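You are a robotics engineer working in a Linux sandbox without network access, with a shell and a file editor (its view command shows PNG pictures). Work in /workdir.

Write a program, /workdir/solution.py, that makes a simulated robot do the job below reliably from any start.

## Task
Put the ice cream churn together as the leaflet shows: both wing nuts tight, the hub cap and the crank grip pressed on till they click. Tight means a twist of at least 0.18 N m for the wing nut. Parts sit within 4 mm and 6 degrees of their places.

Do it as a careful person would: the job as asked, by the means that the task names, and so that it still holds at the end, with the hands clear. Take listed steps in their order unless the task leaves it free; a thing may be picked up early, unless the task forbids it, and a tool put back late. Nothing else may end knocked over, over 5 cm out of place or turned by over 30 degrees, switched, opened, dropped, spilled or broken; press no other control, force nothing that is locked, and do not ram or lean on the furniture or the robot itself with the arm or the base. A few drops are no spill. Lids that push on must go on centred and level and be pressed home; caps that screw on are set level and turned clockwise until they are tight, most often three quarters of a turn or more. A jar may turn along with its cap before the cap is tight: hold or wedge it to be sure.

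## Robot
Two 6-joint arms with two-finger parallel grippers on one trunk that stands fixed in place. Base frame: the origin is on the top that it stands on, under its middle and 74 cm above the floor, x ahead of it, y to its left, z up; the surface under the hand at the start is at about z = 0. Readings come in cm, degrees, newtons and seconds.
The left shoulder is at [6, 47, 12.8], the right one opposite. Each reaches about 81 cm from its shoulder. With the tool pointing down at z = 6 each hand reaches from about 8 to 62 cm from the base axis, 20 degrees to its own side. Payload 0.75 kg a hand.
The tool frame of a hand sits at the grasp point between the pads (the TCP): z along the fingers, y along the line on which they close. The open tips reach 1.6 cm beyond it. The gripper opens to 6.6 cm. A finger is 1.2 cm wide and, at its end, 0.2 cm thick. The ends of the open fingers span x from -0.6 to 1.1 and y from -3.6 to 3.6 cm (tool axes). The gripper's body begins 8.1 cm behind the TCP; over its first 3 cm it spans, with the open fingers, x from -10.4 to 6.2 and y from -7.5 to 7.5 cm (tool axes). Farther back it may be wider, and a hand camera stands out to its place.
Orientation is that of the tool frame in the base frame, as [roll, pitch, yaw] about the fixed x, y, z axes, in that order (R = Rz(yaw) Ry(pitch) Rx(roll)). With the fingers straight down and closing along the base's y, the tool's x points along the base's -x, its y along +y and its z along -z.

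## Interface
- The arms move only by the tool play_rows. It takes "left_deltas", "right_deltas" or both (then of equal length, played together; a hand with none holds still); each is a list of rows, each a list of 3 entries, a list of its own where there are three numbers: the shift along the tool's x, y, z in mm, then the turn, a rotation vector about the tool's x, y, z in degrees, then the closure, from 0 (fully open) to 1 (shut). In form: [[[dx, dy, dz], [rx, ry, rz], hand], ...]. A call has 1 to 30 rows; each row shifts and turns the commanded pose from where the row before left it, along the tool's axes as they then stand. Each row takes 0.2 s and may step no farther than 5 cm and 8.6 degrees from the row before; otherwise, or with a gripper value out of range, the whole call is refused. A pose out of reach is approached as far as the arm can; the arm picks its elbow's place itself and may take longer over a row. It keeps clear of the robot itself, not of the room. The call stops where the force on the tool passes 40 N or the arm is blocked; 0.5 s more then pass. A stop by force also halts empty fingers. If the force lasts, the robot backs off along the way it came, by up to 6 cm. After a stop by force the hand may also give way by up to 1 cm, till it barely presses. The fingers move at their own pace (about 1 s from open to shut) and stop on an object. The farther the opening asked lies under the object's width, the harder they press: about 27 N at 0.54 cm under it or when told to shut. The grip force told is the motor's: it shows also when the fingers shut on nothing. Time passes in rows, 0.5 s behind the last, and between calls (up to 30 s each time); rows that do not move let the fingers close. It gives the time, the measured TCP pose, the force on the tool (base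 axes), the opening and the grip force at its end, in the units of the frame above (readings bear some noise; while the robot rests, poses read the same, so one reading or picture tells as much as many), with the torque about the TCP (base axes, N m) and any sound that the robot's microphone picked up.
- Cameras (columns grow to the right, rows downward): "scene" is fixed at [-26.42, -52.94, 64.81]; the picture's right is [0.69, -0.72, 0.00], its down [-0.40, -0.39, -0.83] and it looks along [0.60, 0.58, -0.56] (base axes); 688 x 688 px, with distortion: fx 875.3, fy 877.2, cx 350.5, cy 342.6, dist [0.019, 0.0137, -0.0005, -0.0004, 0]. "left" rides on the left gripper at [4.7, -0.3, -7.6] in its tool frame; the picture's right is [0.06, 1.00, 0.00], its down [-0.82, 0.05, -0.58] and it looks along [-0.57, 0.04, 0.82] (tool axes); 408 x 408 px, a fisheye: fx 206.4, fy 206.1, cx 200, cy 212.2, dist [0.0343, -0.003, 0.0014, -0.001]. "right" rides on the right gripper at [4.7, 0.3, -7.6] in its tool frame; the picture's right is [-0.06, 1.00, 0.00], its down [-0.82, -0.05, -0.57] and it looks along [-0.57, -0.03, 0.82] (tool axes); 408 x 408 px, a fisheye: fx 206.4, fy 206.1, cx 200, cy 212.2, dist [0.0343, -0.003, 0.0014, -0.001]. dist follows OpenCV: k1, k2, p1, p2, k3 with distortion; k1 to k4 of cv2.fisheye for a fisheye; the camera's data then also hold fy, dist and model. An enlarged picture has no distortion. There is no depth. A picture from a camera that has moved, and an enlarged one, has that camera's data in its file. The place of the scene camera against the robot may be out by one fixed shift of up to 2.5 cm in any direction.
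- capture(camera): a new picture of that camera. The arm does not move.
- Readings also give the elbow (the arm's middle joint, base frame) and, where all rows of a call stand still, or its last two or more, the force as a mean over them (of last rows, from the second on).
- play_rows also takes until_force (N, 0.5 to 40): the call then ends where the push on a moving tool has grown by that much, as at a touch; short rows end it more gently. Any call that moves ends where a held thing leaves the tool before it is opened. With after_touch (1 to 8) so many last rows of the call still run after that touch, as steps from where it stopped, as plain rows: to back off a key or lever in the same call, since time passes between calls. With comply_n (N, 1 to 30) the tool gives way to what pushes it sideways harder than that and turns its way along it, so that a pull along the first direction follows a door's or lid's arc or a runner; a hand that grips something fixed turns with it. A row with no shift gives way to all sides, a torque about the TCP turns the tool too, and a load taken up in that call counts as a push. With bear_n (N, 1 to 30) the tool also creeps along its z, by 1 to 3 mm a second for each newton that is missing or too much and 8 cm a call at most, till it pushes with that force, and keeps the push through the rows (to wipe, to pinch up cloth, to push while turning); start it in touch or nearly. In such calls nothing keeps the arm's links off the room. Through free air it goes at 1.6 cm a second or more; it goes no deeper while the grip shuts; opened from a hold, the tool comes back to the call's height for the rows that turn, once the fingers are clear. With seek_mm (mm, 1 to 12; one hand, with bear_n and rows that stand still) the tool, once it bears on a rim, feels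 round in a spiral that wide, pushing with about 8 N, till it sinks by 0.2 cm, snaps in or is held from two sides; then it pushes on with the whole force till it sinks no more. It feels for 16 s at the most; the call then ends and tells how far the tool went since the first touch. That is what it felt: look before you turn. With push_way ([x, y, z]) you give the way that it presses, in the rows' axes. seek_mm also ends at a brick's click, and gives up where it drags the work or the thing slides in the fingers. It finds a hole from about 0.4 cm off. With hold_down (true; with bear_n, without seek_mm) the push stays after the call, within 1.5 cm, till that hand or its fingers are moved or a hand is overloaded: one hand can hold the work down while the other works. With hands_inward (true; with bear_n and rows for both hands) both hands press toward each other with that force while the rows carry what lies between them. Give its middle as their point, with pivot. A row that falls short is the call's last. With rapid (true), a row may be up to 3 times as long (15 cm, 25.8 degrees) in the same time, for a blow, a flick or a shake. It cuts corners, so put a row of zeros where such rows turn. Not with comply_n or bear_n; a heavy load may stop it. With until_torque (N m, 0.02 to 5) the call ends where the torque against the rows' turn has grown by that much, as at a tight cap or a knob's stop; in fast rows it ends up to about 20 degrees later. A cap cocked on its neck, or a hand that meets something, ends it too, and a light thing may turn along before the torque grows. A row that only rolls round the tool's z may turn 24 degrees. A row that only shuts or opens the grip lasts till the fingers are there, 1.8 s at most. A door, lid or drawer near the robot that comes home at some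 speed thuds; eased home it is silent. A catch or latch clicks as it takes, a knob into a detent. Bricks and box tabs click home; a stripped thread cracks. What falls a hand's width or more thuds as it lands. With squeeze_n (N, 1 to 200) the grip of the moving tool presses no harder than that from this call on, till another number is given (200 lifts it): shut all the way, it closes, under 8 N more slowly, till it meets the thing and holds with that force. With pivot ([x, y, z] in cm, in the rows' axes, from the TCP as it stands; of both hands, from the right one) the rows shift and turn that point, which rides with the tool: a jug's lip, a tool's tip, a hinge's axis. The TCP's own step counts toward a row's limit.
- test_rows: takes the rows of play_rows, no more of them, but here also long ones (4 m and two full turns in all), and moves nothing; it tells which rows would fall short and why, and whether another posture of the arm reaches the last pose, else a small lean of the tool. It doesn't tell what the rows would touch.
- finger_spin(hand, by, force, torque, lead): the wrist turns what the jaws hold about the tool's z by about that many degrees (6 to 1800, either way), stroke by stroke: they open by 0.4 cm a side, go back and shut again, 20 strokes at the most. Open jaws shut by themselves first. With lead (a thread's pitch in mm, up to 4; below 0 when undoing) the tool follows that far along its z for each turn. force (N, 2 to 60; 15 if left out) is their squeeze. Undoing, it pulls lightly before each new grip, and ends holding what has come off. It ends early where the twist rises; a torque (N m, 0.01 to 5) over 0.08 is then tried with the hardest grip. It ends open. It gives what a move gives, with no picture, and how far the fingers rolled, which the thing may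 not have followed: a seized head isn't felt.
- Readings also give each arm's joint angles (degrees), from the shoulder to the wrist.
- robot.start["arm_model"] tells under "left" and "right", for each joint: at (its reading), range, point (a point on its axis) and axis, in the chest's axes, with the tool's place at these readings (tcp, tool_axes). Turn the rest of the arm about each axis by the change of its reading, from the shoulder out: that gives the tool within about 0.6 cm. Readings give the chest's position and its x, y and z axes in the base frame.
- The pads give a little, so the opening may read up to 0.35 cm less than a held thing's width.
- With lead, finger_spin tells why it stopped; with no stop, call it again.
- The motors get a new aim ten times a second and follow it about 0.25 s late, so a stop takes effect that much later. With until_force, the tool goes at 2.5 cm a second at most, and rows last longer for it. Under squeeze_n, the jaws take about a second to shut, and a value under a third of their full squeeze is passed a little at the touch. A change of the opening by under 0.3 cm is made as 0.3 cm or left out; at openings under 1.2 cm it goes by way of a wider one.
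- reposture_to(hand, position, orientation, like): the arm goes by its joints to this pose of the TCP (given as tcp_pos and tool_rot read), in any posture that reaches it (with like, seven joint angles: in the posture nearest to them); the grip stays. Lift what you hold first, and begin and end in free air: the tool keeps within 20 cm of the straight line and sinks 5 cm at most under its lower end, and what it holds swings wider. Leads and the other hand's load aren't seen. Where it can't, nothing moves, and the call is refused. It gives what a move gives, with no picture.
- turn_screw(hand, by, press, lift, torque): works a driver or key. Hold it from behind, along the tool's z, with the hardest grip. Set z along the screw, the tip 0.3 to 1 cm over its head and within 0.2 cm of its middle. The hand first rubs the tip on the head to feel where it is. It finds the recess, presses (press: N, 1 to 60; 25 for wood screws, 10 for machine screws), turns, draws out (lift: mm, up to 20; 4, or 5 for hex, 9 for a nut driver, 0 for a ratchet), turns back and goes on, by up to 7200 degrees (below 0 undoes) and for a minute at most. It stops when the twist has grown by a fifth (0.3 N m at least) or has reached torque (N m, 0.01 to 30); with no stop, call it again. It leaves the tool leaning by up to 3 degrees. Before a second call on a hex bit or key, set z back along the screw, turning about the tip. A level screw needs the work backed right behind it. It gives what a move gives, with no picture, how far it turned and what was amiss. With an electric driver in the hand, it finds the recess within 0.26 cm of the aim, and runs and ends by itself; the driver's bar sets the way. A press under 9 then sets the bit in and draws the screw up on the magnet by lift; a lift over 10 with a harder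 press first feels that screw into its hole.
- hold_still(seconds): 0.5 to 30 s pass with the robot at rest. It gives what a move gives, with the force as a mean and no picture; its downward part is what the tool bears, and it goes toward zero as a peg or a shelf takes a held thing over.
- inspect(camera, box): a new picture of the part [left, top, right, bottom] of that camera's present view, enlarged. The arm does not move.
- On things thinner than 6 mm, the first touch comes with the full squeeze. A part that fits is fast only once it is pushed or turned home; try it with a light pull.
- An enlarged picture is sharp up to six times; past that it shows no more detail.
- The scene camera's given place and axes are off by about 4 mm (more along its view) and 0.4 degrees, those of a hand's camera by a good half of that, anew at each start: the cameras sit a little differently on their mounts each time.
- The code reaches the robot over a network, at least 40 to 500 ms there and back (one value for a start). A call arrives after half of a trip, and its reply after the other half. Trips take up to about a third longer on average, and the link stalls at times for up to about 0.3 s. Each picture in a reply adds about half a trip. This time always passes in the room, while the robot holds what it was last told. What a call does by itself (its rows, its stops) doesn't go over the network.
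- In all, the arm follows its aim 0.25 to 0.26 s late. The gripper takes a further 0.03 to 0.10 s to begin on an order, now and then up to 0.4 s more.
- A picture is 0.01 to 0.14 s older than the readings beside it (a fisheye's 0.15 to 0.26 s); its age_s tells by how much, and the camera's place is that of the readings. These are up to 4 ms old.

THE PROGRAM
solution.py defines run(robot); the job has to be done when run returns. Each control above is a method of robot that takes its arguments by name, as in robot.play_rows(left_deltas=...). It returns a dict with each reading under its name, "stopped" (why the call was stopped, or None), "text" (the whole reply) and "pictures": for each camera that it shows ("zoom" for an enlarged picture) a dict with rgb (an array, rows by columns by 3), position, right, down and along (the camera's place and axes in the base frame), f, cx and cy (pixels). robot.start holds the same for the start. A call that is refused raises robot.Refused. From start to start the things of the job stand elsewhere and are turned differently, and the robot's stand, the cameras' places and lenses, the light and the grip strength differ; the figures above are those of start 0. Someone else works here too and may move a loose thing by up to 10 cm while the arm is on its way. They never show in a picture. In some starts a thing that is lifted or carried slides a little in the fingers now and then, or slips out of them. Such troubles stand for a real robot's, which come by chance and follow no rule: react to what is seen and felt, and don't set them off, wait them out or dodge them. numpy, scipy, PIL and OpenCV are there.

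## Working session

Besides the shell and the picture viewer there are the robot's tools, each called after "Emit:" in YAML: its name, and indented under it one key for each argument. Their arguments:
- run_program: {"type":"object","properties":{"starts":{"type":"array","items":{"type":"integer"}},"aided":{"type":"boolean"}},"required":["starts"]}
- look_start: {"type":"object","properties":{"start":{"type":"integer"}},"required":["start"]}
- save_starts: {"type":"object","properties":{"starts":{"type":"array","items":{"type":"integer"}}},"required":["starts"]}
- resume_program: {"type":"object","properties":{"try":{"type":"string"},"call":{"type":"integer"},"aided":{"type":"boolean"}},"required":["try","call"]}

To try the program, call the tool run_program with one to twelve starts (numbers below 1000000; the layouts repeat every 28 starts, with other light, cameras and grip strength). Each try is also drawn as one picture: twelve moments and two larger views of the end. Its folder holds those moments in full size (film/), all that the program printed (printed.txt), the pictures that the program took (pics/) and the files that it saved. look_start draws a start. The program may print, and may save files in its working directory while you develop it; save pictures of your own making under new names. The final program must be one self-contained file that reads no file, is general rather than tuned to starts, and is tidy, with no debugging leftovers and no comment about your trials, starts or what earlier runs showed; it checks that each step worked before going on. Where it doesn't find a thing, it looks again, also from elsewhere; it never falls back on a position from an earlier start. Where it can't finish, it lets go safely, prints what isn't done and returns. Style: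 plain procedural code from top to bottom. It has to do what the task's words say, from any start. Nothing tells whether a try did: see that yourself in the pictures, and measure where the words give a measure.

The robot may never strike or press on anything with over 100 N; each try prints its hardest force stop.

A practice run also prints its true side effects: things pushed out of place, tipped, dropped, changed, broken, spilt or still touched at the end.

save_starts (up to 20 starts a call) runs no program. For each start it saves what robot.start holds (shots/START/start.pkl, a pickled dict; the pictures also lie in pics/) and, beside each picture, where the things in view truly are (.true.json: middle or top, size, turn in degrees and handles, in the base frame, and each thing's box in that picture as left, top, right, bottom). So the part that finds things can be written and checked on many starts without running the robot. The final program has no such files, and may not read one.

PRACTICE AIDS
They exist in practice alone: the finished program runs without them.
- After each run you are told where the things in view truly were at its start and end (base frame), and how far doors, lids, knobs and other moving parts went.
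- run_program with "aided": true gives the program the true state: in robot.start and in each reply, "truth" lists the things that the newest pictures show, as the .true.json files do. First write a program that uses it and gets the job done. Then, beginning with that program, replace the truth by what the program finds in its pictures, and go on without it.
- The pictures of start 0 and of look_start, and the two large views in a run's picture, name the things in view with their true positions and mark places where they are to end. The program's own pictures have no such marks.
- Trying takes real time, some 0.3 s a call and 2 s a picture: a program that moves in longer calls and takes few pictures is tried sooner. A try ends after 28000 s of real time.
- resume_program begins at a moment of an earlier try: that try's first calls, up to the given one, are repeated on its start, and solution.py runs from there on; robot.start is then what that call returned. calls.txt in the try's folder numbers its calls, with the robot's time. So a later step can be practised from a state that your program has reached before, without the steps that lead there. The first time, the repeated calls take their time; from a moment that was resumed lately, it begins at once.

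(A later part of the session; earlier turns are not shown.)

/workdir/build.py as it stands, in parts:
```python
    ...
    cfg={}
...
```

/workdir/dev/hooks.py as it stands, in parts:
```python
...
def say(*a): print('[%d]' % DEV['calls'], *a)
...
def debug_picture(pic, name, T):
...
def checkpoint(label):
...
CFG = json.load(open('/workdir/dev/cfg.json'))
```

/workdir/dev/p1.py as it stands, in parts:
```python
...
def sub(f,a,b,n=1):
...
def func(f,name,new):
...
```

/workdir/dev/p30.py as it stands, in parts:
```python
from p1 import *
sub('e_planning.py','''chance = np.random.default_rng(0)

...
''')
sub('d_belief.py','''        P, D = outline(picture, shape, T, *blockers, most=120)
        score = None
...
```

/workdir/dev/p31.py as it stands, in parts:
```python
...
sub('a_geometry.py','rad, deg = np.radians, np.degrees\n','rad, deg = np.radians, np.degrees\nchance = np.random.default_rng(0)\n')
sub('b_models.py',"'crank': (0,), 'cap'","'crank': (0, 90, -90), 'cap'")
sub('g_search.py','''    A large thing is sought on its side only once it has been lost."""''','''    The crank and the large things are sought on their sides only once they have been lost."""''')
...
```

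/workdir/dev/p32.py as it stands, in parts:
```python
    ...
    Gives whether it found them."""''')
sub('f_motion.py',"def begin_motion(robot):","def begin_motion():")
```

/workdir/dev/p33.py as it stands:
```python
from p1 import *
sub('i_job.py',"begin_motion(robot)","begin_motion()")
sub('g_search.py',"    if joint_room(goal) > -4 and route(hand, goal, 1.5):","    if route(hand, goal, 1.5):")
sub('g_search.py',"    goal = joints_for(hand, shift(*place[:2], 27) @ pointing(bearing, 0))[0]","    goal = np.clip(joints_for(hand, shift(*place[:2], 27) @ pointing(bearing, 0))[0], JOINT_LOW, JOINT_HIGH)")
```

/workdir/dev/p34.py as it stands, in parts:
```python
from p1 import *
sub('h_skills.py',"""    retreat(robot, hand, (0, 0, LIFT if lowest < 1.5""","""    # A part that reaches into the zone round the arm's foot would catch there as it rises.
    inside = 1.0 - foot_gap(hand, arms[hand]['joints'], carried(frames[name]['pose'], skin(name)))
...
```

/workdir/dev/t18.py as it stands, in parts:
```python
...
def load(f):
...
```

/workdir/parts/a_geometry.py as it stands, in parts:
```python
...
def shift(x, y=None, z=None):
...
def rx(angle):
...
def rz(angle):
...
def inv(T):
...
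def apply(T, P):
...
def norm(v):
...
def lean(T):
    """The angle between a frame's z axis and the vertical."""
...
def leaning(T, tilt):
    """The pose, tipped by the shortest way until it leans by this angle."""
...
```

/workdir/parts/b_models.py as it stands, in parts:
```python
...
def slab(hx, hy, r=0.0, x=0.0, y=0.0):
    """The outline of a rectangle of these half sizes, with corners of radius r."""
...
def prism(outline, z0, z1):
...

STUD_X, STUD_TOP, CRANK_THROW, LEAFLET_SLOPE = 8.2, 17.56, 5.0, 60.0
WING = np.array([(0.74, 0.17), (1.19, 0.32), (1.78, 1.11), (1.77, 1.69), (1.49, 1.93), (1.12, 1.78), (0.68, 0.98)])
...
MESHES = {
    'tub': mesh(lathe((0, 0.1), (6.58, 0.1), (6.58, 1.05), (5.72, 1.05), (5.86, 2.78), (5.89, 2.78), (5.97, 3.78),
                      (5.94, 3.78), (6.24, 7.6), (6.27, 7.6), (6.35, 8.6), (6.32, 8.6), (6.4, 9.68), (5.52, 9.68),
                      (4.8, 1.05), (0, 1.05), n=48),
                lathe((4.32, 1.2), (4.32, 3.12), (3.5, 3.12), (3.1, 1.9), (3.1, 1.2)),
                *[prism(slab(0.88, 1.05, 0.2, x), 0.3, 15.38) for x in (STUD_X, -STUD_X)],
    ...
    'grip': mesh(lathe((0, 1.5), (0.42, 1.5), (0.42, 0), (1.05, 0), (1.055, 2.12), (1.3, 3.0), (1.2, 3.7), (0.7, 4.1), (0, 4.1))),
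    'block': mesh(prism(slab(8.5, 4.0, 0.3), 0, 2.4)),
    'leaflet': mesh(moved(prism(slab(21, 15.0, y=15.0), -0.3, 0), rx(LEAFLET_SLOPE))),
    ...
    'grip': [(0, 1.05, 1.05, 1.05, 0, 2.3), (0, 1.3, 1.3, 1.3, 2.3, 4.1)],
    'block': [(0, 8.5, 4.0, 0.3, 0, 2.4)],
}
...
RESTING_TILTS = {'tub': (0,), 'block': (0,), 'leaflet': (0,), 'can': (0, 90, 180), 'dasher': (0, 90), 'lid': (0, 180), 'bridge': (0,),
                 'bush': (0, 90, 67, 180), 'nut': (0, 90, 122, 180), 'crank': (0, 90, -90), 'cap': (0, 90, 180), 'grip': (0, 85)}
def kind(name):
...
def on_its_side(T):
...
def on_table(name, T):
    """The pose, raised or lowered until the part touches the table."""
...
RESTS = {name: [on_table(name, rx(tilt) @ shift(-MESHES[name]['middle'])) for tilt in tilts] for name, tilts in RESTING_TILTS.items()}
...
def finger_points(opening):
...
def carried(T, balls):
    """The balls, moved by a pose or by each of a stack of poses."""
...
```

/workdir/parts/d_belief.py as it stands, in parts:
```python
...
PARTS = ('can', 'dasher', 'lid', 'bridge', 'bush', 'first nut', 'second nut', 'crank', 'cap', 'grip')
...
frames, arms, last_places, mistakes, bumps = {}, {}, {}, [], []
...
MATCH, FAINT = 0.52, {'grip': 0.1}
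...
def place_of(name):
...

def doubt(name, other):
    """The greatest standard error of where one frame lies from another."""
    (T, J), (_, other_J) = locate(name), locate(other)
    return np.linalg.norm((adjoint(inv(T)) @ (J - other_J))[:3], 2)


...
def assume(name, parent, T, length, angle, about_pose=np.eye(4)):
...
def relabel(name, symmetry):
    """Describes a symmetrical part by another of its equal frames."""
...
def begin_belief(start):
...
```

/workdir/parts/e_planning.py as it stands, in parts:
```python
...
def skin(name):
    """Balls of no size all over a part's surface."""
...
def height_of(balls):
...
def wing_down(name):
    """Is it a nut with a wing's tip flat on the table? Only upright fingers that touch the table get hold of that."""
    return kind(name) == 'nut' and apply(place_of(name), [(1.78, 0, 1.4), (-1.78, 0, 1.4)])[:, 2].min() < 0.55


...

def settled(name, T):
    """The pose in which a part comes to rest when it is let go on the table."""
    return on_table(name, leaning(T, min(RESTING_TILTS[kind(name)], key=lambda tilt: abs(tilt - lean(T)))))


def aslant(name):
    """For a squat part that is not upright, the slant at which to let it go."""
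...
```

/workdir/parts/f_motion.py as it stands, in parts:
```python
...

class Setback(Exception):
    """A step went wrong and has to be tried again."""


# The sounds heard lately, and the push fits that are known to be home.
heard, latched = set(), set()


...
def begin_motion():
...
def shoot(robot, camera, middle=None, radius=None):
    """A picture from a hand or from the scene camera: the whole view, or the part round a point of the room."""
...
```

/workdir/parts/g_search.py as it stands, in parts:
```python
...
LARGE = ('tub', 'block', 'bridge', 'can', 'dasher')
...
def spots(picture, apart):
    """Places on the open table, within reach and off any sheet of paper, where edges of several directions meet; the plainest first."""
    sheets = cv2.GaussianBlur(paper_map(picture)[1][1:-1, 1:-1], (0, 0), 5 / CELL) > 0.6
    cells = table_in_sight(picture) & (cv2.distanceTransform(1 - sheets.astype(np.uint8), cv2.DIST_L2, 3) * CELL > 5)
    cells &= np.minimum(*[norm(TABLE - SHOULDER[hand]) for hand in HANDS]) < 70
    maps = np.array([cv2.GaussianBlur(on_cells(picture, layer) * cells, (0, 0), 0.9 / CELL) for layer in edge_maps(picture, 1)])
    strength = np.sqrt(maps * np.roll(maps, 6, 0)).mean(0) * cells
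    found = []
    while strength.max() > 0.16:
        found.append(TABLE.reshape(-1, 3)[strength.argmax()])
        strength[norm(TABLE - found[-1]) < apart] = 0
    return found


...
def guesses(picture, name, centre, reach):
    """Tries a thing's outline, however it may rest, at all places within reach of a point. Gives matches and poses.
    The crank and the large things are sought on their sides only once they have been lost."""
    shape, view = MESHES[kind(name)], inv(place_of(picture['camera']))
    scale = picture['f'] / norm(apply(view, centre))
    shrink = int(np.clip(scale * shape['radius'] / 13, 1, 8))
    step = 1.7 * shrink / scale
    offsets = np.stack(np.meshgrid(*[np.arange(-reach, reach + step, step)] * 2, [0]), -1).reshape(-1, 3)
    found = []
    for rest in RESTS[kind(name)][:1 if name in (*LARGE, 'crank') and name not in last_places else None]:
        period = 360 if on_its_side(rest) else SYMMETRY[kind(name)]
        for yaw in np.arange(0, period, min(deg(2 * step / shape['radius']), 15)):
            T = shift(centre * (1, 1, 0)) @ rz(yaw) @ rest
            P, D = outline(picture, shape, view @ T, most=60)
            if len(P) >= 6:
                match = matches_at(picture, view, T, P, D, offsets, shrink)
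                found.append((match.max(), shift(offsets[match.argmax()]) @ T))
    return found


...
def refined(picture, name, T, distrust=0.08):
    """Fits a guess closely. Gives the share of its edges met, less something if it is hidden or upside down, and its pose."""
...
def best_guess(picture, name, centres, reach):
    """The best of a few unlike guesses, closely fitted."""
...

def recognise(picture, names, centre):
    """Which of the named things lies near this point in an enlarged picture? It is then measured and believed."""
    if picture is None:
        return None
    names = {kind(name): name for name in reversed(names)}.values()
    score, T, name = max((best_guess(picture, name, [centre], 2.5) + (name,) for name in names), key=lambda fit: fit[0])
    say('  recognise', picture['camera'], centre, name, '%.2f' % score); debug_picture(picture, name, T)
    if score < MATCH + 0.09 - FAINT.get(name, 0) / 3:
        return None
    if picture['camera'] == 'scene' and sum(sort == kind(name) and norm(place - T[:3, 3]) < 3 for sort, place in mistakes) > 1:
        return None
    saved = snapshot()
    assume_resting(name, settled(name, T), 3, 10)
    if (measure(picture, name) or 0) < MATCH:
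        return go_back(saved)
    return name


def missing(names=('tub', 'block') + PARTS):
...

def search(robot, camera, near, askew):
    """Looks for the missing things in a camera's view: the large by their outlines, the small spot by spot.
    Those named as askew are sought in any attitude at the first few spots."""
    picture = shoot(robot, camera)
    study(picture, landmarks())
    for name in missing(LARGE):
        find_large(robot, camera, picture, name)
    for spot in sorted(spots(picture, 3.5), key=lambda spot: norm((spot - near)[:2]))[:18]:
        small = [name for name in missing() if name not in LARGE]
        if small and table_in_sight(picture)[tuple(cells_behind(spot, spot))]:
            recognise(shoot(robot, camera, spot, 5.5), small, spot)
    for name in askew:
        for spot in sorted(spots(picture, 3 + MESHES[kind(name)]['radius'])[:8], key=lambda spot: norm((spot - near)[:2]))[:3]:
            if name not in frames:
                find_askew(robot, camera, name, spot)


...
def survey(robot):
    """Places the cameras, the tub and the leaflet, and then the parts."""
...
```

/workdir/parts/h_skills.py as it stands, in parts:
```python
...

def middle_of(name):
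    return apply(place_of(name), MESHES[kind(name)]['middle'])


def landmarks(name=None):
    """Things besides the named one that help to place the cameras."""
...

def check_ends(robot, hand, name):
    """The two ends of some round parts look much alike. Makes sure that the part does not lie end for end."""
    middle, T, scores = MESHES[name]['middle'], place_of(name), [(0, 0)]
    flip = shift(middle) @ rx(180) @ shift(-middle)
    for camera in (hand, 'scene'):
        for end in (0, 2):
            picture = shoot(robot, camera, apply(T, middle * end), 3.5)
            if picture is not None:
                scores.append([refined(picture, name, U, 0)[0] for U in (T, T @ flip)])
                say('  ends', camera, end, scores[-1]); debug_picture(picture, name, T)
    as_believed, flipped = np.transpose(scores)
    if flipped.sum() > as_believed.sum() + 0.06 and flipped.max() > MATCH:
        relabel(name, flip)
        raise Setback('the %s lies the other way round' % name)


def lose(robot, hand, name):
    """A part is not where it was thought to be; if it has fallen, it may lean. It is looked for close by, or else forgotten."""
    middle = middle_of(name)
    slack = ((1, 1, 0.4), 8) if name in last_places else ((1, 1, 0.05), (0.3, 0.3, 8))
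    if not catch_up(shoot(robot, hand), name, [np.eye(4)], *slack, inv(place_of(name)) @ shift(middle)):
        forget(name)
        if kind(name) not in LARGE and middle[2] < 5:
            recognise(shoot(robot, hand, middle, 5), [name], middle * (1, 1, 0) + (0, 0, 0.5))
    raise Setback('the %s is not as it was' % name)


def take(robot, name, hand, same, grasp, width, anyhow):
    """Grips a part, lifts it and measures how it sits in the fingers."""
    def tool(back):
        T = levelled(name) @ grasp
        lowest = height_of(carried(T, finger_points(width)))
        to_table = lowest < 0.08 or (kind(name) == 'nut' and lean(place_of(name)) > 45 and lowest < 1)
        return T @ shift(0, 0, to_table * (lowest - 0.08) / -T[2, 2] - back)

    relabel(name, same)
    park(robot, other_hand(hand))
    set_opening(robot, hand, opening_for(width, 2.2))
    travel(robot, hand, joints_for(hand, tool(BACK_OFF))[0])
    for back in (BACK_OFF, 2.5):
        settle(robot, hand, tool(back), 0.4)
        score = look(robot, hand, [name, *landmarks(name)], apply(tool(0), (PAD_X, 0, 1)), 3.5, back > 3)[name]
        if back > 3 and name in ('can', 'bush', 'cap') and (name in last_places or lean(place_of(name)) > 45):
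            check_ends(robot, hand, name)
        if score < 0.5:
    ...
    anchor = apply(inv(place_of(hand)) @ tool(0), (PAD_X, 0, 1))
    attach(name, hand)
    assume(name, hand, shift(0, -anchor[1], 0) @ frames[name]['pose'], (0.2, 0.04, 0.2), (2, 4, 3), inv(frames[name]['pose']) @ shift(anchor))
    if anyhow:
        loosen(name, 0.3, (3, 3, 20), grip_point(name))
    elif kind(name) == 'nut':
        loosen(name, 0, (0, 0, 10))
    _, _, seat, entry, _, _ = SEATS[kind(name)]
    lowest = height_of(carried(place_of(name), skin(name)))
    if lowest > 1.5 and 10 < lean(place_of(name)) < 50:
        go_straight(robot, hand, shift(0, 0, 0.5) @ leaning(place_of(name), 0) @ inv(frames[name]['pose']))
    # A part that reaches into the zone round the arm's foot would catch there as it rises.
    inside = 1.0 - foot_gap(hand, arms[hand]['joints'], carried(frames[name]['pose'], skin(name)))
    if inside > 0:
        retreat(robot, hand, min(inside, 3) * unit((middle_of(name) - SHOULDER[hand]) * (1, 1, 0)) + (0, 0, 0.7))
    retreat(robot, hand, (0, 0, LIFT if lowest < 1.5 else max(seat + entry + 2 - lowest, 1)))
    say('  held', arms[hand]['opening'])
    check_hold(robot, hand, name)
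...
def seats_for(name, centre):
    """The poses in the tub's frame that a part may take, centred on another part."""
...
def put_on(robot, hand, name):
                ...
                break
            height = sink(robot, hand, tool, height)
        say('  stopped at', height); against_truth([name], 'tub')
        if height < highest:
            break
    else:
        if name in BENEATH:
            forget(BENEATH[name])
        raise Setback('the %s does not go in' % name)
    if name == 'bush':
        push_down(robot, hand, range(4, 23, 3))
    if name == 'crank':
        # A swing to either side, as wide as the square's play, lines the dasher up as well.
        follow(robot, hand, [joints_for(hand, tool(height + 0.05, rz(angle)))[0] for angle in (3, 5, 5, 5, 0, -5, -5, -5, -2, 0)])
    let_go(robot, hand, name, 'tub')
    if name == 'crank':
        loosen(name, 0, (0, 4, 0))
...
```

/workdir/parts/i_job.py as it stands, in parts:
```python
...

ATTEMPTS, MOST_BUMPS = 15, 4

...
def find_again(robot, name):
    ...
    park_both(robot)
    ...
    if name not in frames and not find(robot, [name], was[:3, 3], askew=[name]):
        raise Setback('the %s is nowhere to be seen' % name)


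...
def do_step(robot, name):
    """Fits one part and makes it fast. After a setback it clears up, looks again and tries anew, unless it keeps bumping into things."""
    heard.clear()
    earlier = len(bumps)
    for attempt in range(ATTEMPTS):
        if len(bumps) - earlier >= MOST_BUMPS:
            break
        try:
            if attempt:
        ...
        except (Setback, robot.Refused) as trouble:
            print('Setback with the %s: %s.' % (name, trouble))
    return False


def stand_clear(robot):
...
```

```bash
cd /workdir; cat runs/057_start161/printed.txt | head -20; ls runs/057_start155/pics | wc -l; python - <<'E'
import json
L=json.load(open('/workdir/dev/layouts.json'))
for k in ('15','21'):
    print(k); 
    for t in L[k]: print('  ',t['name'],t['centre'],t.get('tilt'),t.get('size'))
E
cat dev/mm.py
```

```text
Setback with the dasher: stopped in row 5 (left hand): the held thing left the tool; the commanded pose is now the measured one.
Setback with the bush: stopped in row 6 (left hand): the held thing left the tool; the commanded pose is now the measured one.
Setback with the crank: the crank does not go in.
Setback with the crank: the crank does not go in.
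Setback with the crank: the crank is not on its seat.
Setback with the crank: the crank does not go in.
Setback with the crank: the crank does not go in.
Setback with the crank: the crank does not go in.
Setback with the crank: the crank does not go in.
Setback with the crank: the crank does not go in.
Setback with the crank: the crank does not go in.
Setback with the crank: the crank does not go in.
Setback with the crank: the crank does not go in.
Setback with the crank: the crank does not go in.
Setback with the crank: stopped in row 5 (left hand): the held thing left the tool; the commanded pose is now the measured one.
Setback with the crank: the crank does not go in.
Setback with the crank: the crank does not go in.
Not done: crank, cap, grip.
9274
15
   churn tub [27.0, 3.3, 8.8] 0 [18.2, 13.2, 17.6]
   freezer can [11.2, 9.8, 5.8] 0 [5.9, 5.9, 11.6]
   dasher [45.5, 35.4, 9.0] 0 [5.1, 5.1, 18.0]
   can lid [21.0, 34.8, 1.2] 0 [6.0, 6.0, 2.3]
   churn bridge [30.1, -39.3, 0.6] 0 [19.2, 3.4, 1.2]
   brass bush [42.5, 9.2, 1.1] 0 [2.7, 2.6, 2.1]
   churn crank [11.4, -15.1, 1.4] 0 [7.1, 2.4, 2.8]
   wing nut [37.0, 8.0, 0.8] 90 [3.6, 1.6, 2.0]
   wing nut [31.9, -17.7, 0.8] 90 [3.6, 1.6, 2.0]
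   hub cap [40.6, -1.1, 0.9] 0 [1.9, 1.9, 1.7]
   crank grip [23.3, -14.2, 1.2] 85 [2.6, 2.6, 4.1]
   dasher block [36.8, 24.5, 1.2] 0 [17.0, 8.0, 2.4]
   ice cream churn leaflet [57.7, 0.0, 13.3] 0 [42.0, 19.3, 26.5]
   pump collar [32.8, -54.0, 1.7] 0 [4.5, 4.5, 3.4]
21
   churn tub [31.1, 4.2, 8.8] 0 [18.2, 13.2, 17.6]
   freezer can [16.2, 14.2, 5.8] 0 [5.9, 5.9, 11.6]
   dasher [24.4, 33.1, 9.0] 0 [5.1, 5.1, 18.0]
   can lid [18.3, 4.2, 1.2] 0 [6.0, 6.0, 2.3]
   churn bridge [33.2, -27.5, 0.6] 0 [19.2, 3.4, 1.2]
   brass bush [47.0, 31.4, 1.3] 90 [2.7, 2.6, 2.1]
   churn crank [43.5, -6.4, 1.4] 0 [7.1, 2.4, 2.8]
   wing nut [37.6, -20.4, 0.8] 90 [3.6, 1.6, 2.0]
   wing nut [24.2, -34.4, 0.8] 90 [3.6, 1.6, 2.0]
   hub cap [27.3, -11.2, 0.9] 0 [1.9, 1.9, 1.7]
   crank grip [36.9, -13.2, 1.2] 85 [2.6, 2.6, 4.1]
   ice cream churn leaflet [61.5, 6.6, 13.3] 0 [42.0, 19.3, 26.5]
   pump collar [37.8, -49.0, 1.7] 0 [4.5, 4.5, 3.4]
   dasher block [39.6, 32.8, 1.2] 0 [17.0, 8.0, 2.4]
   square pump jar [39.8, -58.0, 5.3] 0 [5.6, 5.6, 10.5]
   dosing cup [28.3, -56.0, 2.6] 0 [4.7, 4.6, 5.2]
import sys,glob,os,cv2,numpy as np
run=glob.glob('/workdir/runs/'+sys.argv[1])[0]; lo,hi=int(sys.argv[2]),int(sys.argv[3]); pat=sys.argv[4] if len(sys.argv)>4 else ''; size=int(sys.argv[5]) if len(sys.argv)>5 else 260
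fs=[f for f in sorted(glob.glob(run+'/pics/*.png'),key=lambda f:int(os.path.basename(f).split('_')[0])) if lo<=int(os.path.basename(f).split('_')[0])<=hi and any(p in f for p in pat.split(','))]
cols=1600//size; fs=fs[:cols*(1300//size)]; T=[]
for f in fs:
    im=cv2.resize((255*(cv2.imread(f)/255.)**0.7).astype(np.uint8),(size,size),interpolation=cv2.INTER_AREA); cv2.putText(im,os.path.basename(f)[:-4],(3,14),0,0.5,(0,255,255),1); T.append(im)
while len(T)%cols: T.append(T[0]*0)
cv2.imwrite('/workdir/pics/'+(sys.argv[6] if len(sys.argv)>6 else 'a')+'.png',np.vstack([np.hstack(T[i:i+cols]) for i in range(0,len(T),cols)]))
```

```bash
cd /workdir/dev; cat > p35.py <<'E'
from p1 import *
# patience
sub('f_motion.py','''class Setback(Exception):
    """A step went wrong and has to be tried again."""
''','''class Setback(Exception):
    """A step went wrong and has to be tried again. The weight tells how much it speaks against trying on."""

    def __init__(self, text, weight=1):
        super().__init__(text)
        self.weight = weight
''')
sub('i_job.py',"ATTEMPTS, MOST_BUMPS = 15, 4","PATIENCE, MOST_BUMPS = 16, 4")
sub('i_job.py',"raise Setback('the %s is nowhere to be seen' % name)","raise Setback('the %s is nowhere to be seen' % name, 8)")
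sub('h_skills.py',"raise Setback('the %s does not go in' % name)","raise Setback('the %s does not go in' % name, 3)")
sub('i_job.py','''    earlier = len(bumps)
    for attempt in range(ATTEMPTS):
        if len(bumps) - earlier >= MOST_BUMPS:
            break
''','''    earlier, patience = len(bumps), PATIENCE
    for attempt in range(PATIENCE):
        if patience <= 0 or len(bumps) - earlier >= MOST_BUMPS:
            break
''')
sub('i_job.py','''            print('Setback with the %s: %s.' % (name, trouble))
''','''            print('Setback with the %s: %s.' % (name, trouble))
            patience -= getattr(trouble, 'weight', 1)
''')
# the block's top as ground
sub('d_belief.py','''def doubt(name, other):''','''def ground(point):
    """The height of what lies under a point: the table, or the block on which a part may have fallen."""
    if 'block' not in frames:
        return 0
    x, y, z = apply(inv(place_of('block')), point)
    return BLOCK_TOP * (abs(x) < 8.5 and abs(y) < 4 and z > BLOCK_TOP)


def doubt(name, other):''')
sub('b_models.py',"STUD_X, STUD_TOP, CRANK_THROW, LEAFLET_SLOPE = 8.2, 17.56, 5.0, 60.0","STUD_X, STUD_TOP, CRANK_THROW, BLOCK_TOP, LEAFLET_SLOPE = 8.2, 17.56, 5.0, 2.4, 60.0")
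sub('b_models.py',"prism(slab(8.5, 4.0, 0.3), 0, 2.4)","prism(slab(8.5, 4.0, 0.3), 0, BLOCK_TOP)")
sub('b_models.py',"[(0, 8.5, 4.0, 0.3, 0, 2.4)]","[(0, 8.5, 4.0, 0.3, 0, BLOCK_TOP)]")
sub('g_search.py',"T = shift(centre * (1, 1, 0)) @ rz(yaw) @ rest","T = shift(*centre[:2], floor) @ rz(yaw) @ rest")
sub('g_search.py','''    found = []
    for rest in RESTS''','''    found, floor = [], ground(centre)
    for rest in RESTS''')
func('e_planning.py','settled','''
def settled(name, T):
    """The pose in which a part comes to rest when it is let go just above the ground."""
    rest = on_table(name, leaning(T, min(RESTING_TILTS[kind(name)], key=lambda tilt: abs(tilt - lean(T)))))
    return shift(0, 0, ground(apply(T, MESHES[kind(name)]['middle']))) @ rest
''')
sub('e_planning.py',"[:, 2].min() < 0.55","[:, 2].min() < ground(middle_of(name)) + 0.55")
sub('h_skills.py','''def middle_of(name):
    return apply(place_of(name), MESHES[kind(name)]['middle'])


''','')
sub('d_belief.py','''def ground(point):''','''def middle_of(name):
    return apply(place_of(name), MESHES[kind(name)]['middle'])


def ground(point):''')
sub('h_skills.py',"lowest = height_of(carried(T, finger_points(width)))","lowest = height_of(carried(T, finger_points(width))) - floor")
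sub('h_skills.py','''    relabel(name, same)
''','''    floor = ground(middle_of(name))
    relabel(name, same)
''')
sub('h_skills.py','''    lowest = height_of(carried(place_of(name), skin(name)))
    if lowest > 1.5 and''','''    lowest = height_of(carried(place_of(name), skin(name))) - floor
    if lowest > 1.5 and''')
sub('h_skills.py',"[name], middle * (1, 1, 0) + (0, 0, 0.5))","[name], np.r_[middle[:2], ground(middle) + 0.5])")
sub('g_search.py','''def recognise(picture, names, centre):''','''def recognise(picture, names, centre, reach=2.5):''')
sub('g_search.py',"best_guess(picture, name, [centre], 2.5) + (name,)","best_guess(picture, name, [centre], reach) + (name,)")
sub('g_search.py','''def search(robot, camera, near, askew):''','''def search_block(robot, camera):
    """Looks for small parts that have fallen on top of the block, if the camera is placed for that."""
    if 'block' in frames and (camera == 'scene' or norm((place_of(camera) - place_of('block'))[:2, 3]) < 18):
        for spot in apply(place_of('block'), [(x, 0, BLOCK_TOP + 0.5) for x in (-5.5, 0, 5.5)]):
            fallen = [name for name in missing(last_places) if name not in LARGE]
            if fallen:
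                recognise(shoot(robot, camera, spot, 6), fallen, spot, 3.6)


def search(robot, camera, near, askew):''')
sub('g_search.py','''            recognise(shoot(robot, camera, spot, 5.5), small, spot)
''','''            recognise(shoot(robot, camera, spot, 5.5), small, spot)
    search_block(robot, camera)
''')
# the bush on its head
func('h_skills.py','check_ends','''
def check_ends(robot, hand, name):
    """The two ends of some round parts look much alike. Makes sure that the part does not lie end for end."""
    middle, T, scores = MESHES[name]['middle'], place_of(name), np.zeros((2, 2, 2))
    flip = shift(middle) @ rx(180) @ shift(-middle)
    for i, camera in enumerate((hand, 'scene')):
        for end in (0, 1):
            picture = shoot(robot, camera, apply(T, 2 * end * middle), 3.5)
            if picture is not None:
                scores[:, i, end] = [refined(picture, name, U, 0)[0] for U in (T, T @ flip)]
                say('  ends', camera, end, scores[:, i, end]); debug_picture(picture, name, T)
    as_believed, flipped = scores
    wrong = flipped.sum() > as_believed.sum() + 0.06 and flipped.max() > MATCH
    if name == 'bush' and not on_its_side(T) and scores[:, 0].max() > MATCH:
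        # A bush on its head matches either outline from above, but an upright one only its own.
        on_head = (as_believed if lean(T) > 90 else flipped)[0].max() > max(scores[:, 0].max() - 0.12, MATCH)
        wrong = on_head != (lean(T) > 90)
    if wrong:
        relabel(name, flip)
        raise Setback('the %s lies the other way round' % name)
''')
E
python p35.py
cat > xv.py <<'E'
_gauge=gauge_arm
def gauge_arm(robot,hand):
    for n in PARTS[:CFG['fitted']]:
        if n not in frames: assume(n,'tub',seats_for(n,'tub')[0],0.15,1)
    _gauge(robot,hand)
_find=find
def find(robot,names,near,askew=()):
    if 'block' in names:
        names=[n for n in names if n not in CFG.get('lost',{}) and n!='second nut' or n=='x']
        r=_find(robot,names,near,askew)
        for n,p in CFG.get('lost',{}).items():
            if kind(n)=='nut' and n in frames and 'second nut' not in frames:
                assume('second nut',None,frames[n]['pose'],0.3,3); del frames[n]
            frames.pop(n,None); last_places[n]=shift(p)
        return r
    return _find(robot,names,near,askew)
def main(robot):
    r=robot.hold_still(seconds=0.5)
    robot.start=dict(r,pictures={c:robot.capture(camera=c)['pictures'][c] for c in ('scene','left','right')})
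    begin_belief(robot.start); begin_motion(); survey(robot); say('missing',missing()); checkpoint('survey')
    for name in PARTS[CFG['fitted']:CFG['count']]:
        if not do_step(robot,name): break
    stand_clear(robot)
E
cd ..; python build.py xv fitted=5 count=6 'lost={"first nut":[34,17,15]}'; sed -n 440,470p runs/057_start155/calls.txt | head -0; ls runs/057_start155 runs/057_start161; ls runs/057_start161/pics | sed -n '780,860p' | tr '\n' ' '; grep -c . runs/057_start161/calls.txt; sed -n 255,420p runs/057_start161/calls.txt | awk '{printf "%s:%s ",$1,substr($4,1,4)}'
```

```text
built xv 2482 lines
runs/057_start155:
calls.txt
film
film.png
pics
printed.txt
solution.py

runs/057_start161:
calls.txt
film
film.png
pics
printed.txt
solution.py
181_zoom.png 1820_zoom.json 1820_zoom.png 1823_zoom.json 1823_zoom.png 1824_left.json 1824_left.png 1825_zoom.json 1825_zoom.png 1826_zoom.json 1826_zoom.png 182_zoom.json 182_zoom.png 1830_zoom.json 1830_zoom.png 1831_left.json 1831_left.png 1832_zoom.json 1832_zoom.png 1833_zoom.json 1833_zoom.png 183_zoom.json 183_zoom.png 184_zoom.json 184_zoom.png 1852_zoom.json 1852_zoom.png 1853_left.json 1853_left.png 1854_zoom.json 1854_zoom.png 1855_zoom.json 1855_zoom.png 185_zoom.json 185_zoom.png 186_zoom.json 186_zoom.png 1872_zoom.json 1872_zoom.png 1873_left.json 1873_left.png 1874_zoom.json 1874_zoom.png 1875_zoom.json 1875_zoom.png 1879_zoom.json 1879_zoom.png 187_scene.json 187_scene.png 1880_left.json 1880_left.png 1881_zoom.json 1881_zoom.png 1882_zoom.json 1882_zoom.png 1895_zoom.json 1895_zoom.png 1896_left.json 1896_left.png 1897_zoom.json 1897_zoom.png 1898_zoom.json 1898_zoom.png 190_left.json 190_left.png 1917_zoom.json 1917_zoom.png 1918_left.json 1918_left.png 1919_zoom.json 1919_zoom.png 191_zoom.json 191_zoom.png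 1920_zoom.json 1920_zoom.png 1924_zoom.json 1924_zoom.png 1925_left.json 1925_left.png 1926_zoom.json 1926_zoom.png 2535
255:play 256:play 257:play 258:play 259:play 260:play 261:play 262:play 263:play 264:play 265:play 266:play 267:play 268:play 269:play 270:insp 271:capt 272:insp 273:insp 274:play 275:play 276:play 277:play 278:capt 279:insp 280:insp 281:play 282:play 283:capt 284:insp 285:play 286:play 287:play 288:play 289:play 290:capt 291:insp 292:insp 293:insp 294:play 295:insp 296:capt 297:insp 298:insp 299:play 300:insp 301:capt 302:insp 303:insp 304:play 305:play 306:play 307:play 308:play 309:play 310:play 311:play 312:play 313:play 314:play 315:play 316:play 317:play 318:play 319:insp 320:capt 321:insp 322:insp 323:play 324:play 325:play 326:play 327:play 328:play 329:capt 330:insp 331:insp 332:insp 333:insp 334:insp 335:insp 336:play 337:play 338:capt 339:insp 340:play 341:play 342:play 343:play 344:play 345:capt 346:insp 347:insp 348:play 349:play 350:play 351:play 352:insp 353:insp 354:insp 355:insp 356:insp 357:capt 358:insp 359:insp 360:insp 361:insp 362:insp 363:insp 364:insp 365:insp 366:insp 367:insp 368:insp 369:insp 370:insp 371:insp 372:insp 373:insp 374:play 375:play 376:capt 377:insp 378:play 379:play 380:play 381:play 382:capt 383:insp 384:insp 385:insp 386:insp 387:insp 388:insp 389:play 390:play 391:capt 392:insp 393:play 394:play 395:play 396:play 397:play 398:play 399:capt 400:insp 401:insp 402:insp 403:play 404:play 405:play 406:insp 407:capt 408:insp 409:insp 410:play 411:play 412:play 413:play 414:play 415:play 416:play 417:play 418:play 419:play 420:play 
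```

Emit:
resume_program:
  try: "057_start155"
  call: 454

```text
start 155: the program ran to its end; ended at 959 s after 244 calls; force stops 0; side effects: none; picture: runs/058_start155/film.png
truly, at the start (base frame, cm): churn tub middle [27.0, 3.3, 8.8], turned -90.0 degrees; freezer can middle [11.2, 9.8, 5.8], turned 7.0 degrees; dasher middle [45.5, 35.4, 9.0], turned -167.0 degrees; can lid middle [21.0, 34.8, 1.2], turned 106.0 degrees; churn bridge middle [30.1, -39.3, 0.6], turned 162.0 degrees; brass bush middle [42.5, 9.2, 1.1], turned 167.0 degrees; churn crank middle [11.4, -15.1, 1.4], turned -74.0 degrees; wing nut middle [37.1, 8.0, 0.8], turned 62.0 degrees; wing nut middle [31.9, -17.7, 0.8], turned 17.0 degrees; hub cap middle [40.6, -1.1, 0.9], turned 48.0 degrees; crank grip middle [23.3, -14.2, 1.2], turned -118.0 degrees; dasher block middle [36.8, 24.5, 1.2], turned -90.0 degrees; ice cream churn leaflet middle [57.7, 0.0, 13.3], turned -90.0 degrees; pump collar middle [32.8, -54.0, 1.7], turned -90.0 degrees
truly, at the end (base frame, cm): churn tub middle [27.0, 3.3, 8.8], turned -90.0 degrees; freezer can middle [27.1, 3.3, 7.6], turned 38.0 degrees; dasher middle [27.1, 3.3, 11.2], turned -179.0 degrees; can lid middle [27.1, 3.3, 14.0], turned 51.0 degrees; churn bridge middle [27.1, 3.3, 16.2], turned -90.0 degrees; brass bush middle [27.1, 3.3, 16.8], turned 157.0 degrees; churn crank middle [11.4, -15.1, 1.4], turned -74.0 degrees; wing nut middle [27.0, 11.5, 17.8], turned 136.0 degrees; wing nut middle [31.9, -17.7, 0.8], turned 17.0 degrees; hub cap middle [40.6, -1.1, 0.9], turned 48.0 degrees; crank grip middle [23.3, -14.2, 1.2], turned -118.0 degrees; dosing cup middle [23.3, -61.0, 2.6], turned -90.0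 degrees; pump stand middle [27.3, -80.0, 1.5], turned -90.0 degrees; square pump jar middle [34.8, -63.0, 5.3], turned -84.0 degrees; pump collar middle [32.8, -54.0, 1.7], turned -90.0 degrees; pump barrel middle [34.8, -94.0, 6.1], turned -90.0 degrees
```

```bash
cd /workdir; grep -n -i "recognise\|Setback\|plan\|missing" runs/058_start155/printed.txt | tail -14 | cut -c1-170; python build.py xv fitted=4 count=5 'lost={"bush":[40,20,15]}'
```

```text
built xv 2482 lines
```

Emit:
resume_program:
  try: "057_start161"
  call: 351

```text
start 161: the program ran to its end; ended at 836 s after 160 calls; force stops 0; side effects: none; picture: runs/059_start161/film.png
truly, at the start (base frame, cm): churn tub middle [31.1, 4.2, 8.8], turned -92.0 degrees; freezer can middle [16.2, 14.2, 5.8], turned -1.0 degrees; dasher middle [24.4, 33.0, 9.0], turned -13.0 degrees; can lid middle [18.3, 4.2, 1.2], turned 100.0 degrees; churn bridge middle [33.2, -27.5, 0.6], turned 171.0 degrees; brass bush middle [47.0, 31.4, 1.3], turned -91.0 degrees; churn crank middle [43.5, -6.4, 1.4], turned -94.0 degrees; wing nut middle [37.6, -20.4, 0.8], turned -132.0 degrees; wing nut middle [24.2, -34.4, 0.8], turned 167.0 degrees; hub cap middle [27.3, -11.2, 0.9], turned -54.0 degrees; crank grip middle [36.9, -13.2, 1.2], turned -64.0 degrees; ice cream churn leaflet middle [61.5, 6.6, 13.3], turned -91.0 degrees; dasher block middle [39.6, 32.8, 1.2], turned -86.0 degrees; pump collar middle [37.8, -49.0, 1.7], turned -90.0 degrees
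truly, at the end (base frame, cm): churn tub middle [31.1, 4.2, 8.8], turned -92.0 degrees; freezer can middle [31.1, 4.3, 7.6], turned 5.0 degrees; dasher middle [31.1, 4.3, 11.2], turned 1.0 degrees; can lid middle [31.1, 4.2, 13.9], turned 99.0 degrees; churn bridge middle [31.2, 4.2, 16.2], turned -92.0 degrees; brass bush middle [31.2, 4.3, 17.9], turned -60.0 degrees; churn crank middle [43.5, -6.4, 1.4], turned -94.0 degrees; wing nut middle [37.6, -20.4, 0.8], turned -132.0 degrees; wing nut middle [24.2, -34.4, 0.8], turned 167.0 degrees; hub cap middle [27.3, -11.2, 0.9], turned -54.0 degrees; crank grip middle [36.7, -13.4, 1.2], turned -136.0 degrees; pump stand middle [32.3, -75.0, 1.5], turned -90.0 degrees; dosing cup middle [28.3, -56.0, 2.6], turned -90.0 degrees; square pump jar middle [39.8, -58.0, 5.3], turned -84.0 degrees; pump barrel middle [39.8, -89.0, 6.1], turned -90.0 degrees; pump collar middle [37.8, -49.0, 1.7], turned -90.0 degrees
Setback with the bush: the bush is not as it was.
```

```bash
cd /workdir; ls runs/059_start161; cat runs/059_start161/printed.txt | cut -c1-150 | tail -5; f=$(ls runs/059_start161/*.txt runs/059_start161/*/*.txt 2>/dev/null); echo $f; cat dev/hooks.py | head -50
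```

```text
calls.txt
ck_bush_done.pkl
ck_bush_on.pkl
ck_end.pkl
ck_survey.pkl
film
film.png
log.txt
looks
pics
printed.txt
solution.py
Setback with the bush: the bush is not as it was.

runs/059_start161/calls.txt runs/059_start161/log.txt runs/059_start161/printed.txt


# ================================================================ DEV HOOKS
import sys, os, json, pickle, time, traceback, glob
np.set_printoptions(precision=2, suppress=True, linewidth=200)
DEV = dict(calls=0, truth={}, n=0, t0=time.time(), sheet=[], time=0)
FULL = {'churn tub': 'tub', 'freezer can': 'can', 'dasher': 'dasher', 'can lid': 'lid', 'churn bridge': 'bridge', 'brass bush': 'bush', 'churn crank': 'crank', 'wing nut': 'nut', 'hub cap': 'cap', 'crank grip': 'grip', 'dasher block': 'block', 'ice cream churn leaflet': 'leaflet'}
CENTRE = {'tub': (0, 0, 8.8), 'can': (0, 0, 5.8), 'dasher': (0, 0, 9), 'lid': (0, 0, 1.15), 'bridge': (0, 0, .57), 'bush': (0, 0, 1.05), 'crank': (2.35, 0, 1.4), 'nut': (0, 0, 1.0), 'cap': (0, 0, .85), 'grip': (0, 0, 2.05), 'block': (0, 0, 1.2), 'leaflet': (0, 9.65, 13.3)}
def truth_poses(t):
    k = FULL[t['name']]
    Rs = [rz(t['yaw'])] if t['tilt'] < 20 else [rz(t['yaw'] + a) @ rx(t['tilt']) for a in (0, 90, 180, 270)]
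    if k == 'crank': Rs.append(rz(t['yaw'] + 180))
    return [shift(t['centre']) @ R @ shift(-np.array(CENTRE[k])) for R in Rs]
def draw(pic, names, size=None):
    im = np.clip(255 * (pic['rgb'] / 255.) ** 0.7, 0, 255).astype(np.uint8)
    C = inv(place_of(pic['camera']))
    for k, name in enumerate(names):
        if name not in frames: continue
        T = C @ place_of(name)
        P = outline(pic, shape_of(name), T, *blockers_in(pic['camera'], name), most=600)[0]
        for x, y in np.round(pixels(pic, apply(T, P))).astype(int):
            im[y, x] = [(0, 255, 0), (0, 255, 255), (255, 255, 0), (255, 0, 255)][k % 4]
    return im
def save(name, im): cv2.imwrite(name, im[..., ::-1], [cv2.IMWRITE_JPEG_QUALITY, 93])
def say(*a): print('[%d]' % DEV['calls'], *a)
class Spy:
    def __init__(s, r): s._r = r; s.start = r.start; s.Refused = r.Refused
    def __getattr__(s, n):
        f = getattr(s._r, n)
        def g(**k):
            DEV['calls'] += 1
            r = f(**k)
            DEV['time'] = r.get('time_s', DEV['time'])
            if r.get('truth'): DEV['truth'] = r['truth']
            odd = [l for l in r['text'].split('\n') if not l.startswith(('left_', 'right_', 'time_s', 'chest', 'left joints', 'right joints')) and l.strip()] if n not in ('capture', 'inspect') else []
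            if odd or r.get('stopped'): say(n, 'stopped:', r.get('stopped'), odd, {k: v for k, v in r.items() if 'sound' in k})
            DEV['last'] = r
            return r
        return g
_study = study
def study(picture, names):
    if picture is None: return {}
    before = {n: place_of(n) for n in names if n in frames}
    out = _study(picture, names)
    if CFG.get('sheets', True):
        DEV['n'] += 1; os.makedirs('looks', exist_ok=True)
        save('looks/%03d.jpg' % DEV['n'], draw(picture, [n for n in names if out.get(n) is not None]))
    say('  pic', DEV['n'], picture['camera'], 'f%d' % picture['f'], ' '.join('%s %.2f' % (n, s) for n, s in out.items() if s is not None))
    return out
def debug_picture(pic, name, T):
```

```bash
cd /workdir; grep -n -v "  pic \|sink\|lined" runs/059_start161/log.txt | cut -c1-170 | tail -70
```

```text
1:[5]   recognise scene [31.45  2.55  8.35] tub 0.66
14:[26]   recognise scene [39.99 32.27  0.26] block 0.73
16:[27]   recognise scene [ 27.6 -11.2   0.5] cap 0.79
18:[28]   recognise scene [44.4 -4.4  0.5] crank 0.75
20:[29]   recognise scene [ 37.6 -20.8   0.5] first nut 0.73
22:[30]   recognise scene [ 24.4 -34.8   0.5] second nut 0.75
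24:[31]   recognise scene [ 36.  -48.4   0.5] grip 0.00
26:[32]   recognise scene [ 39.6 -48.4   0.5] grip 0.00
28:[33]   recognise scene [ 29.2 -53.6   0.5] grip 0.00
30:[34]   recognise scene [ 38.8 -52.    0.5] grip 0.00
32:[35]   recognise scene [ 37.2 -55.2   0.5] grip 0.00
34:[36]   recognise scene [ 30.8 -56.8   0.5] grip 0.00
36:[37]   recognise scene [ 42.  -55.2   0.5] grip 0.00
38:[38]   recognise scene [ 29.2 -60.4   0.5] grip 0.00
40:[39]   recognise scene [ 53.6 -54.4   0.5] grip 0.00
42:[40]   recognise scene [ 57.2 -53.2   0.5] grip 0.00
44:[41]   recognise scene [ 54.  -59.6   0.5] grip 0.00
46:[42]   recognise scene [ 40.4 -65.6   0.5] grip 0.00
48:[43]   recognise scene [ 38.4 -68.8   0.5] grip 0.00
51:[48]   recognise right camera [54.4 60.   0.5] grip 0.00
54:[52]   recognise right camera [ 36.4 -12.4   0.5] grip 0.68
56:[53]   recognise right camera [ 39.6 -46.8   0.5] bush 0.00
58:[53] missing ['bush']
59:[53] == checkpoint survey sim 696 s, real 587 s
66:[62]   recognise scene [ 36.  -48.    0.5] bush 0.00
68:[63]   recognise scene [ 39.6 -48.4   0.5] bush 0.00
70:[64]   recognise scene [ 38.8 -52.    0.5] bush 0.00
72:[65]   recognise scene [ 41.6 -54.4   0.5] bush 0.00
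74:[66]   recognise scene [ 29.6 -54.    0.5] bush 0.00
76:[67]   recognise scene [ 57.6 -52.8   0.5] bush 0.00
78:[68]   recognise scene [ 53.6 -54.    0.5] bush 0.00
80:[69]   recognise scene [ 37.2 -55.2   0.5] bush 0.00
82:[70]   recognise scene [ 30.8 -58.    0.5] bush 0.00
84:[71]   recognise scene [ 54.  -59.6   0.5] bush 0.00
86:[72]   recognise scene [ 27.6 -60.    0.5] bush 0.00
88:[73]   recognise scene [ 30.8 -61.6   0.5] bush 0.00
90:[74]   recognise scene [ 40.8 -65.2   0.5] bush 0.00
92:[75]   recognise scene [ 38.4 -68.    0.5] bush 0.00
94:[76]   recognise scene [ 45.2 -70.    0.5] bush 0.00
96:[77]   recognise scene [ 41.6 -70.4   0.5] bush 0.00
98:[78]   recognise scene [40.35 27.48  2.87] bush 0.00
100:[79]   recognise scene [39.94 32.96  2.88] bush 0.00
102:[80]   recognise scene [39.52 38.45  2.9 ] bush 0.00
105:[84]   recognise left camera [45.6 38.   0.5] bush 0.62
107:[84] plan bush left tilt -10 None at [0.03 0.   1.9 ] 
111:[90]   ends left 0 [0.31 0.3 ]
113:[91]   ends left 1 [0.33 0.33]
115:[92]   ends scene 0 [0.29 0.17]
117:[93]   ends scene 1 [0.28 0.16]
122:[98]   caught up bush 0.645362441601918
123:Setback with the bush: the bush is not as it was.
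124:[100] plan bush left tilt -10 None at [0.03 0.   1.9 ] 
128:[106]   ends left 0 [0.56 0.38]
130:[107]   ends left 1 [0.58 0.41]
132:[108]   ends scene 0 [0.38 0.24]
134:[109]   ends scene 1 [0.35 0.25]
138:[119]   held 2.57
157:[142]   stopped at 0.03713057406988868
158:[143]    press 4 [0.   0.04 0.  ] 4.12
159:[144]    press 7 [-0.01  0.04 -0.01] 5.6
160:[145]    press 10 [-0.01  0.08 -0.03] 5.01
161:[146]    press 13 [-0.01  0.07 -0.04] 12.99
162:[147]    press 16 [-0.02  0.08 -0.04] 14.5
163:[148]    press 19 [-0.02  0.07 -0.04] 16.25
164:[149]    press 22 [-0.02  0.06 -0.06] 21.11
169:[156]   seated? bush [0.04 0.01 0.04] lean 1.4 turn -0.5
170:[156] == checkpoint bush on sim 821 s, real 761 s
171:[156] == checkpoint bush done sim 821 s, real 761 s
172:[160] == checkpoint end sim 836 s, real 770 s
```

```bash
cd /workdir; sed -n 104,170p runs/059_start161/log.txt | grep "pic\|ends" | cut -c1-120; cd runs/059_start161/looks; ls | tail -45 | tr '\n' ' '; python - <<'E'
import glob,cv2,numpy as np
fs=sorted(glob.glob('*.jpg'))[-38:]
T=[]
for f in fs:
    im=cv2.resize(cv2.imread(f),(266,266),interpolation=cv2.INTER_AREA); cv2.putText(im,f[:-4],(3,14),0,0.5,(0,255,255),1); T.append(im)
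while len(T)%6: T.append(T[0]*0)
cv2.imwrite('/workdir/pics/a.png',np.vstack([np.hstack(T[i:i+6]) for i in range(0,len(T),6)]))
E
```

```text
[83]   pic 61 left camera f206 tub 0.74 bridge 0.75 block 0.76 crank 0.70
[84]   pic 62
[89]   pic 63 left camera f206 block 0.80 bush 0.58
[89]   pic 64 left camera f704 block 0.82 bush 0.33
[89]   pic 65 scene f5569 block 0.60 bush 0.30
[90]   ends left 0 [0.31 0.3 ]
[90]   pic 66
[91]   ends left 1 [0.33 0.33]
[91]   pic 67
[92]   ends scene 0 [0.29 0.17]
[92]   pic 68
[93]   ends scene 1 [0.28 0.16]
[93]   pic 69
[97]   pic 70 left camera f206 block 0.80 bush 0.49
[97]   pic 71 left camera f601 block 0.80 bush 0.33
[98]   pic 72 left camera f206 bush 0.65
[105]   pic 73 left camera f206 block 0.80 bush 0.68
[105]   pic 74 left camera f699 block 0.81 bush 0.59
[105]   pic 75 scene f5569 block 0.65 bush 0.42
[106]   ends left 0 [0.56 0.38]
[106]   pic 76
[107]   ends left 1 [0.58 0.41]
[107]   pic 77
[108]   ends scene 0 [0.38 0.24]
[108]   pic 78
[109]   ends scene 1 [0.35 0.25]
[109]   pic 79
[113]   pic 80 left camera f206 block 0.72 bush 0.62
[113]   pic 81 left camera f602 block 0.79 bush 0.52
[122]   pic 82 left camera f206 bush 0.62
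[122]   pic 83 left camera f470 bush 0.55
[122]   pic 84 scene f5569 bush 0.57
[123]   pic 85 scene f3450 tub 0.73
[127]   pic 86 scene f3456 tub 0.75
[130]   pic 87 left camera f206 bridge 0.82 tub 0.77 block 0.67 bush 0.63 crank 0.72
[130]   pic 88 left camera f584 tub 0.70 bridge 0.83 bush 0.54
[130]   pic 89 scene f5550 tub 0.71 bridge 0.77
[153]   pic 90 scene f3456 tub 0.77
[156]   pic 91 left camera f206 tub 0.78 bridge 0.82 block 0.66 dasher 0.67 crank 0.67 bush 0.79
[156]   pic 92 left camera f736 tub 0.64 bridge 0.85 dasher 0.54 bush 0.73
[156]   pic 93 scene f5554 tub 0.70 bridge 0.80
049.jpg 050.jpg 051.jpg 052.jpg 053.jpg 054.jpg 055.jpg 056.jpg 057.jpg 058.jpg 059.jpg 060.jpg 061.jpg 062.jpg 063.jpg 064.jpg 065.jpg 066.jpg 067.jpg 068.jpg 069.jpg 070.jpg 071.jpg 072.jpg 073.jpg 074.jpg 075.jpg 076.jpg 077.jpg 078.jpg 079.jpg 080.jpg 081.jpg 082.jpg 083.jpg 084.jpg 085.jpg 086.jpg 087.jpg 088.jpg 089.jpg 090.jpg 091.jpg 092.jpg 093.jpg 
```

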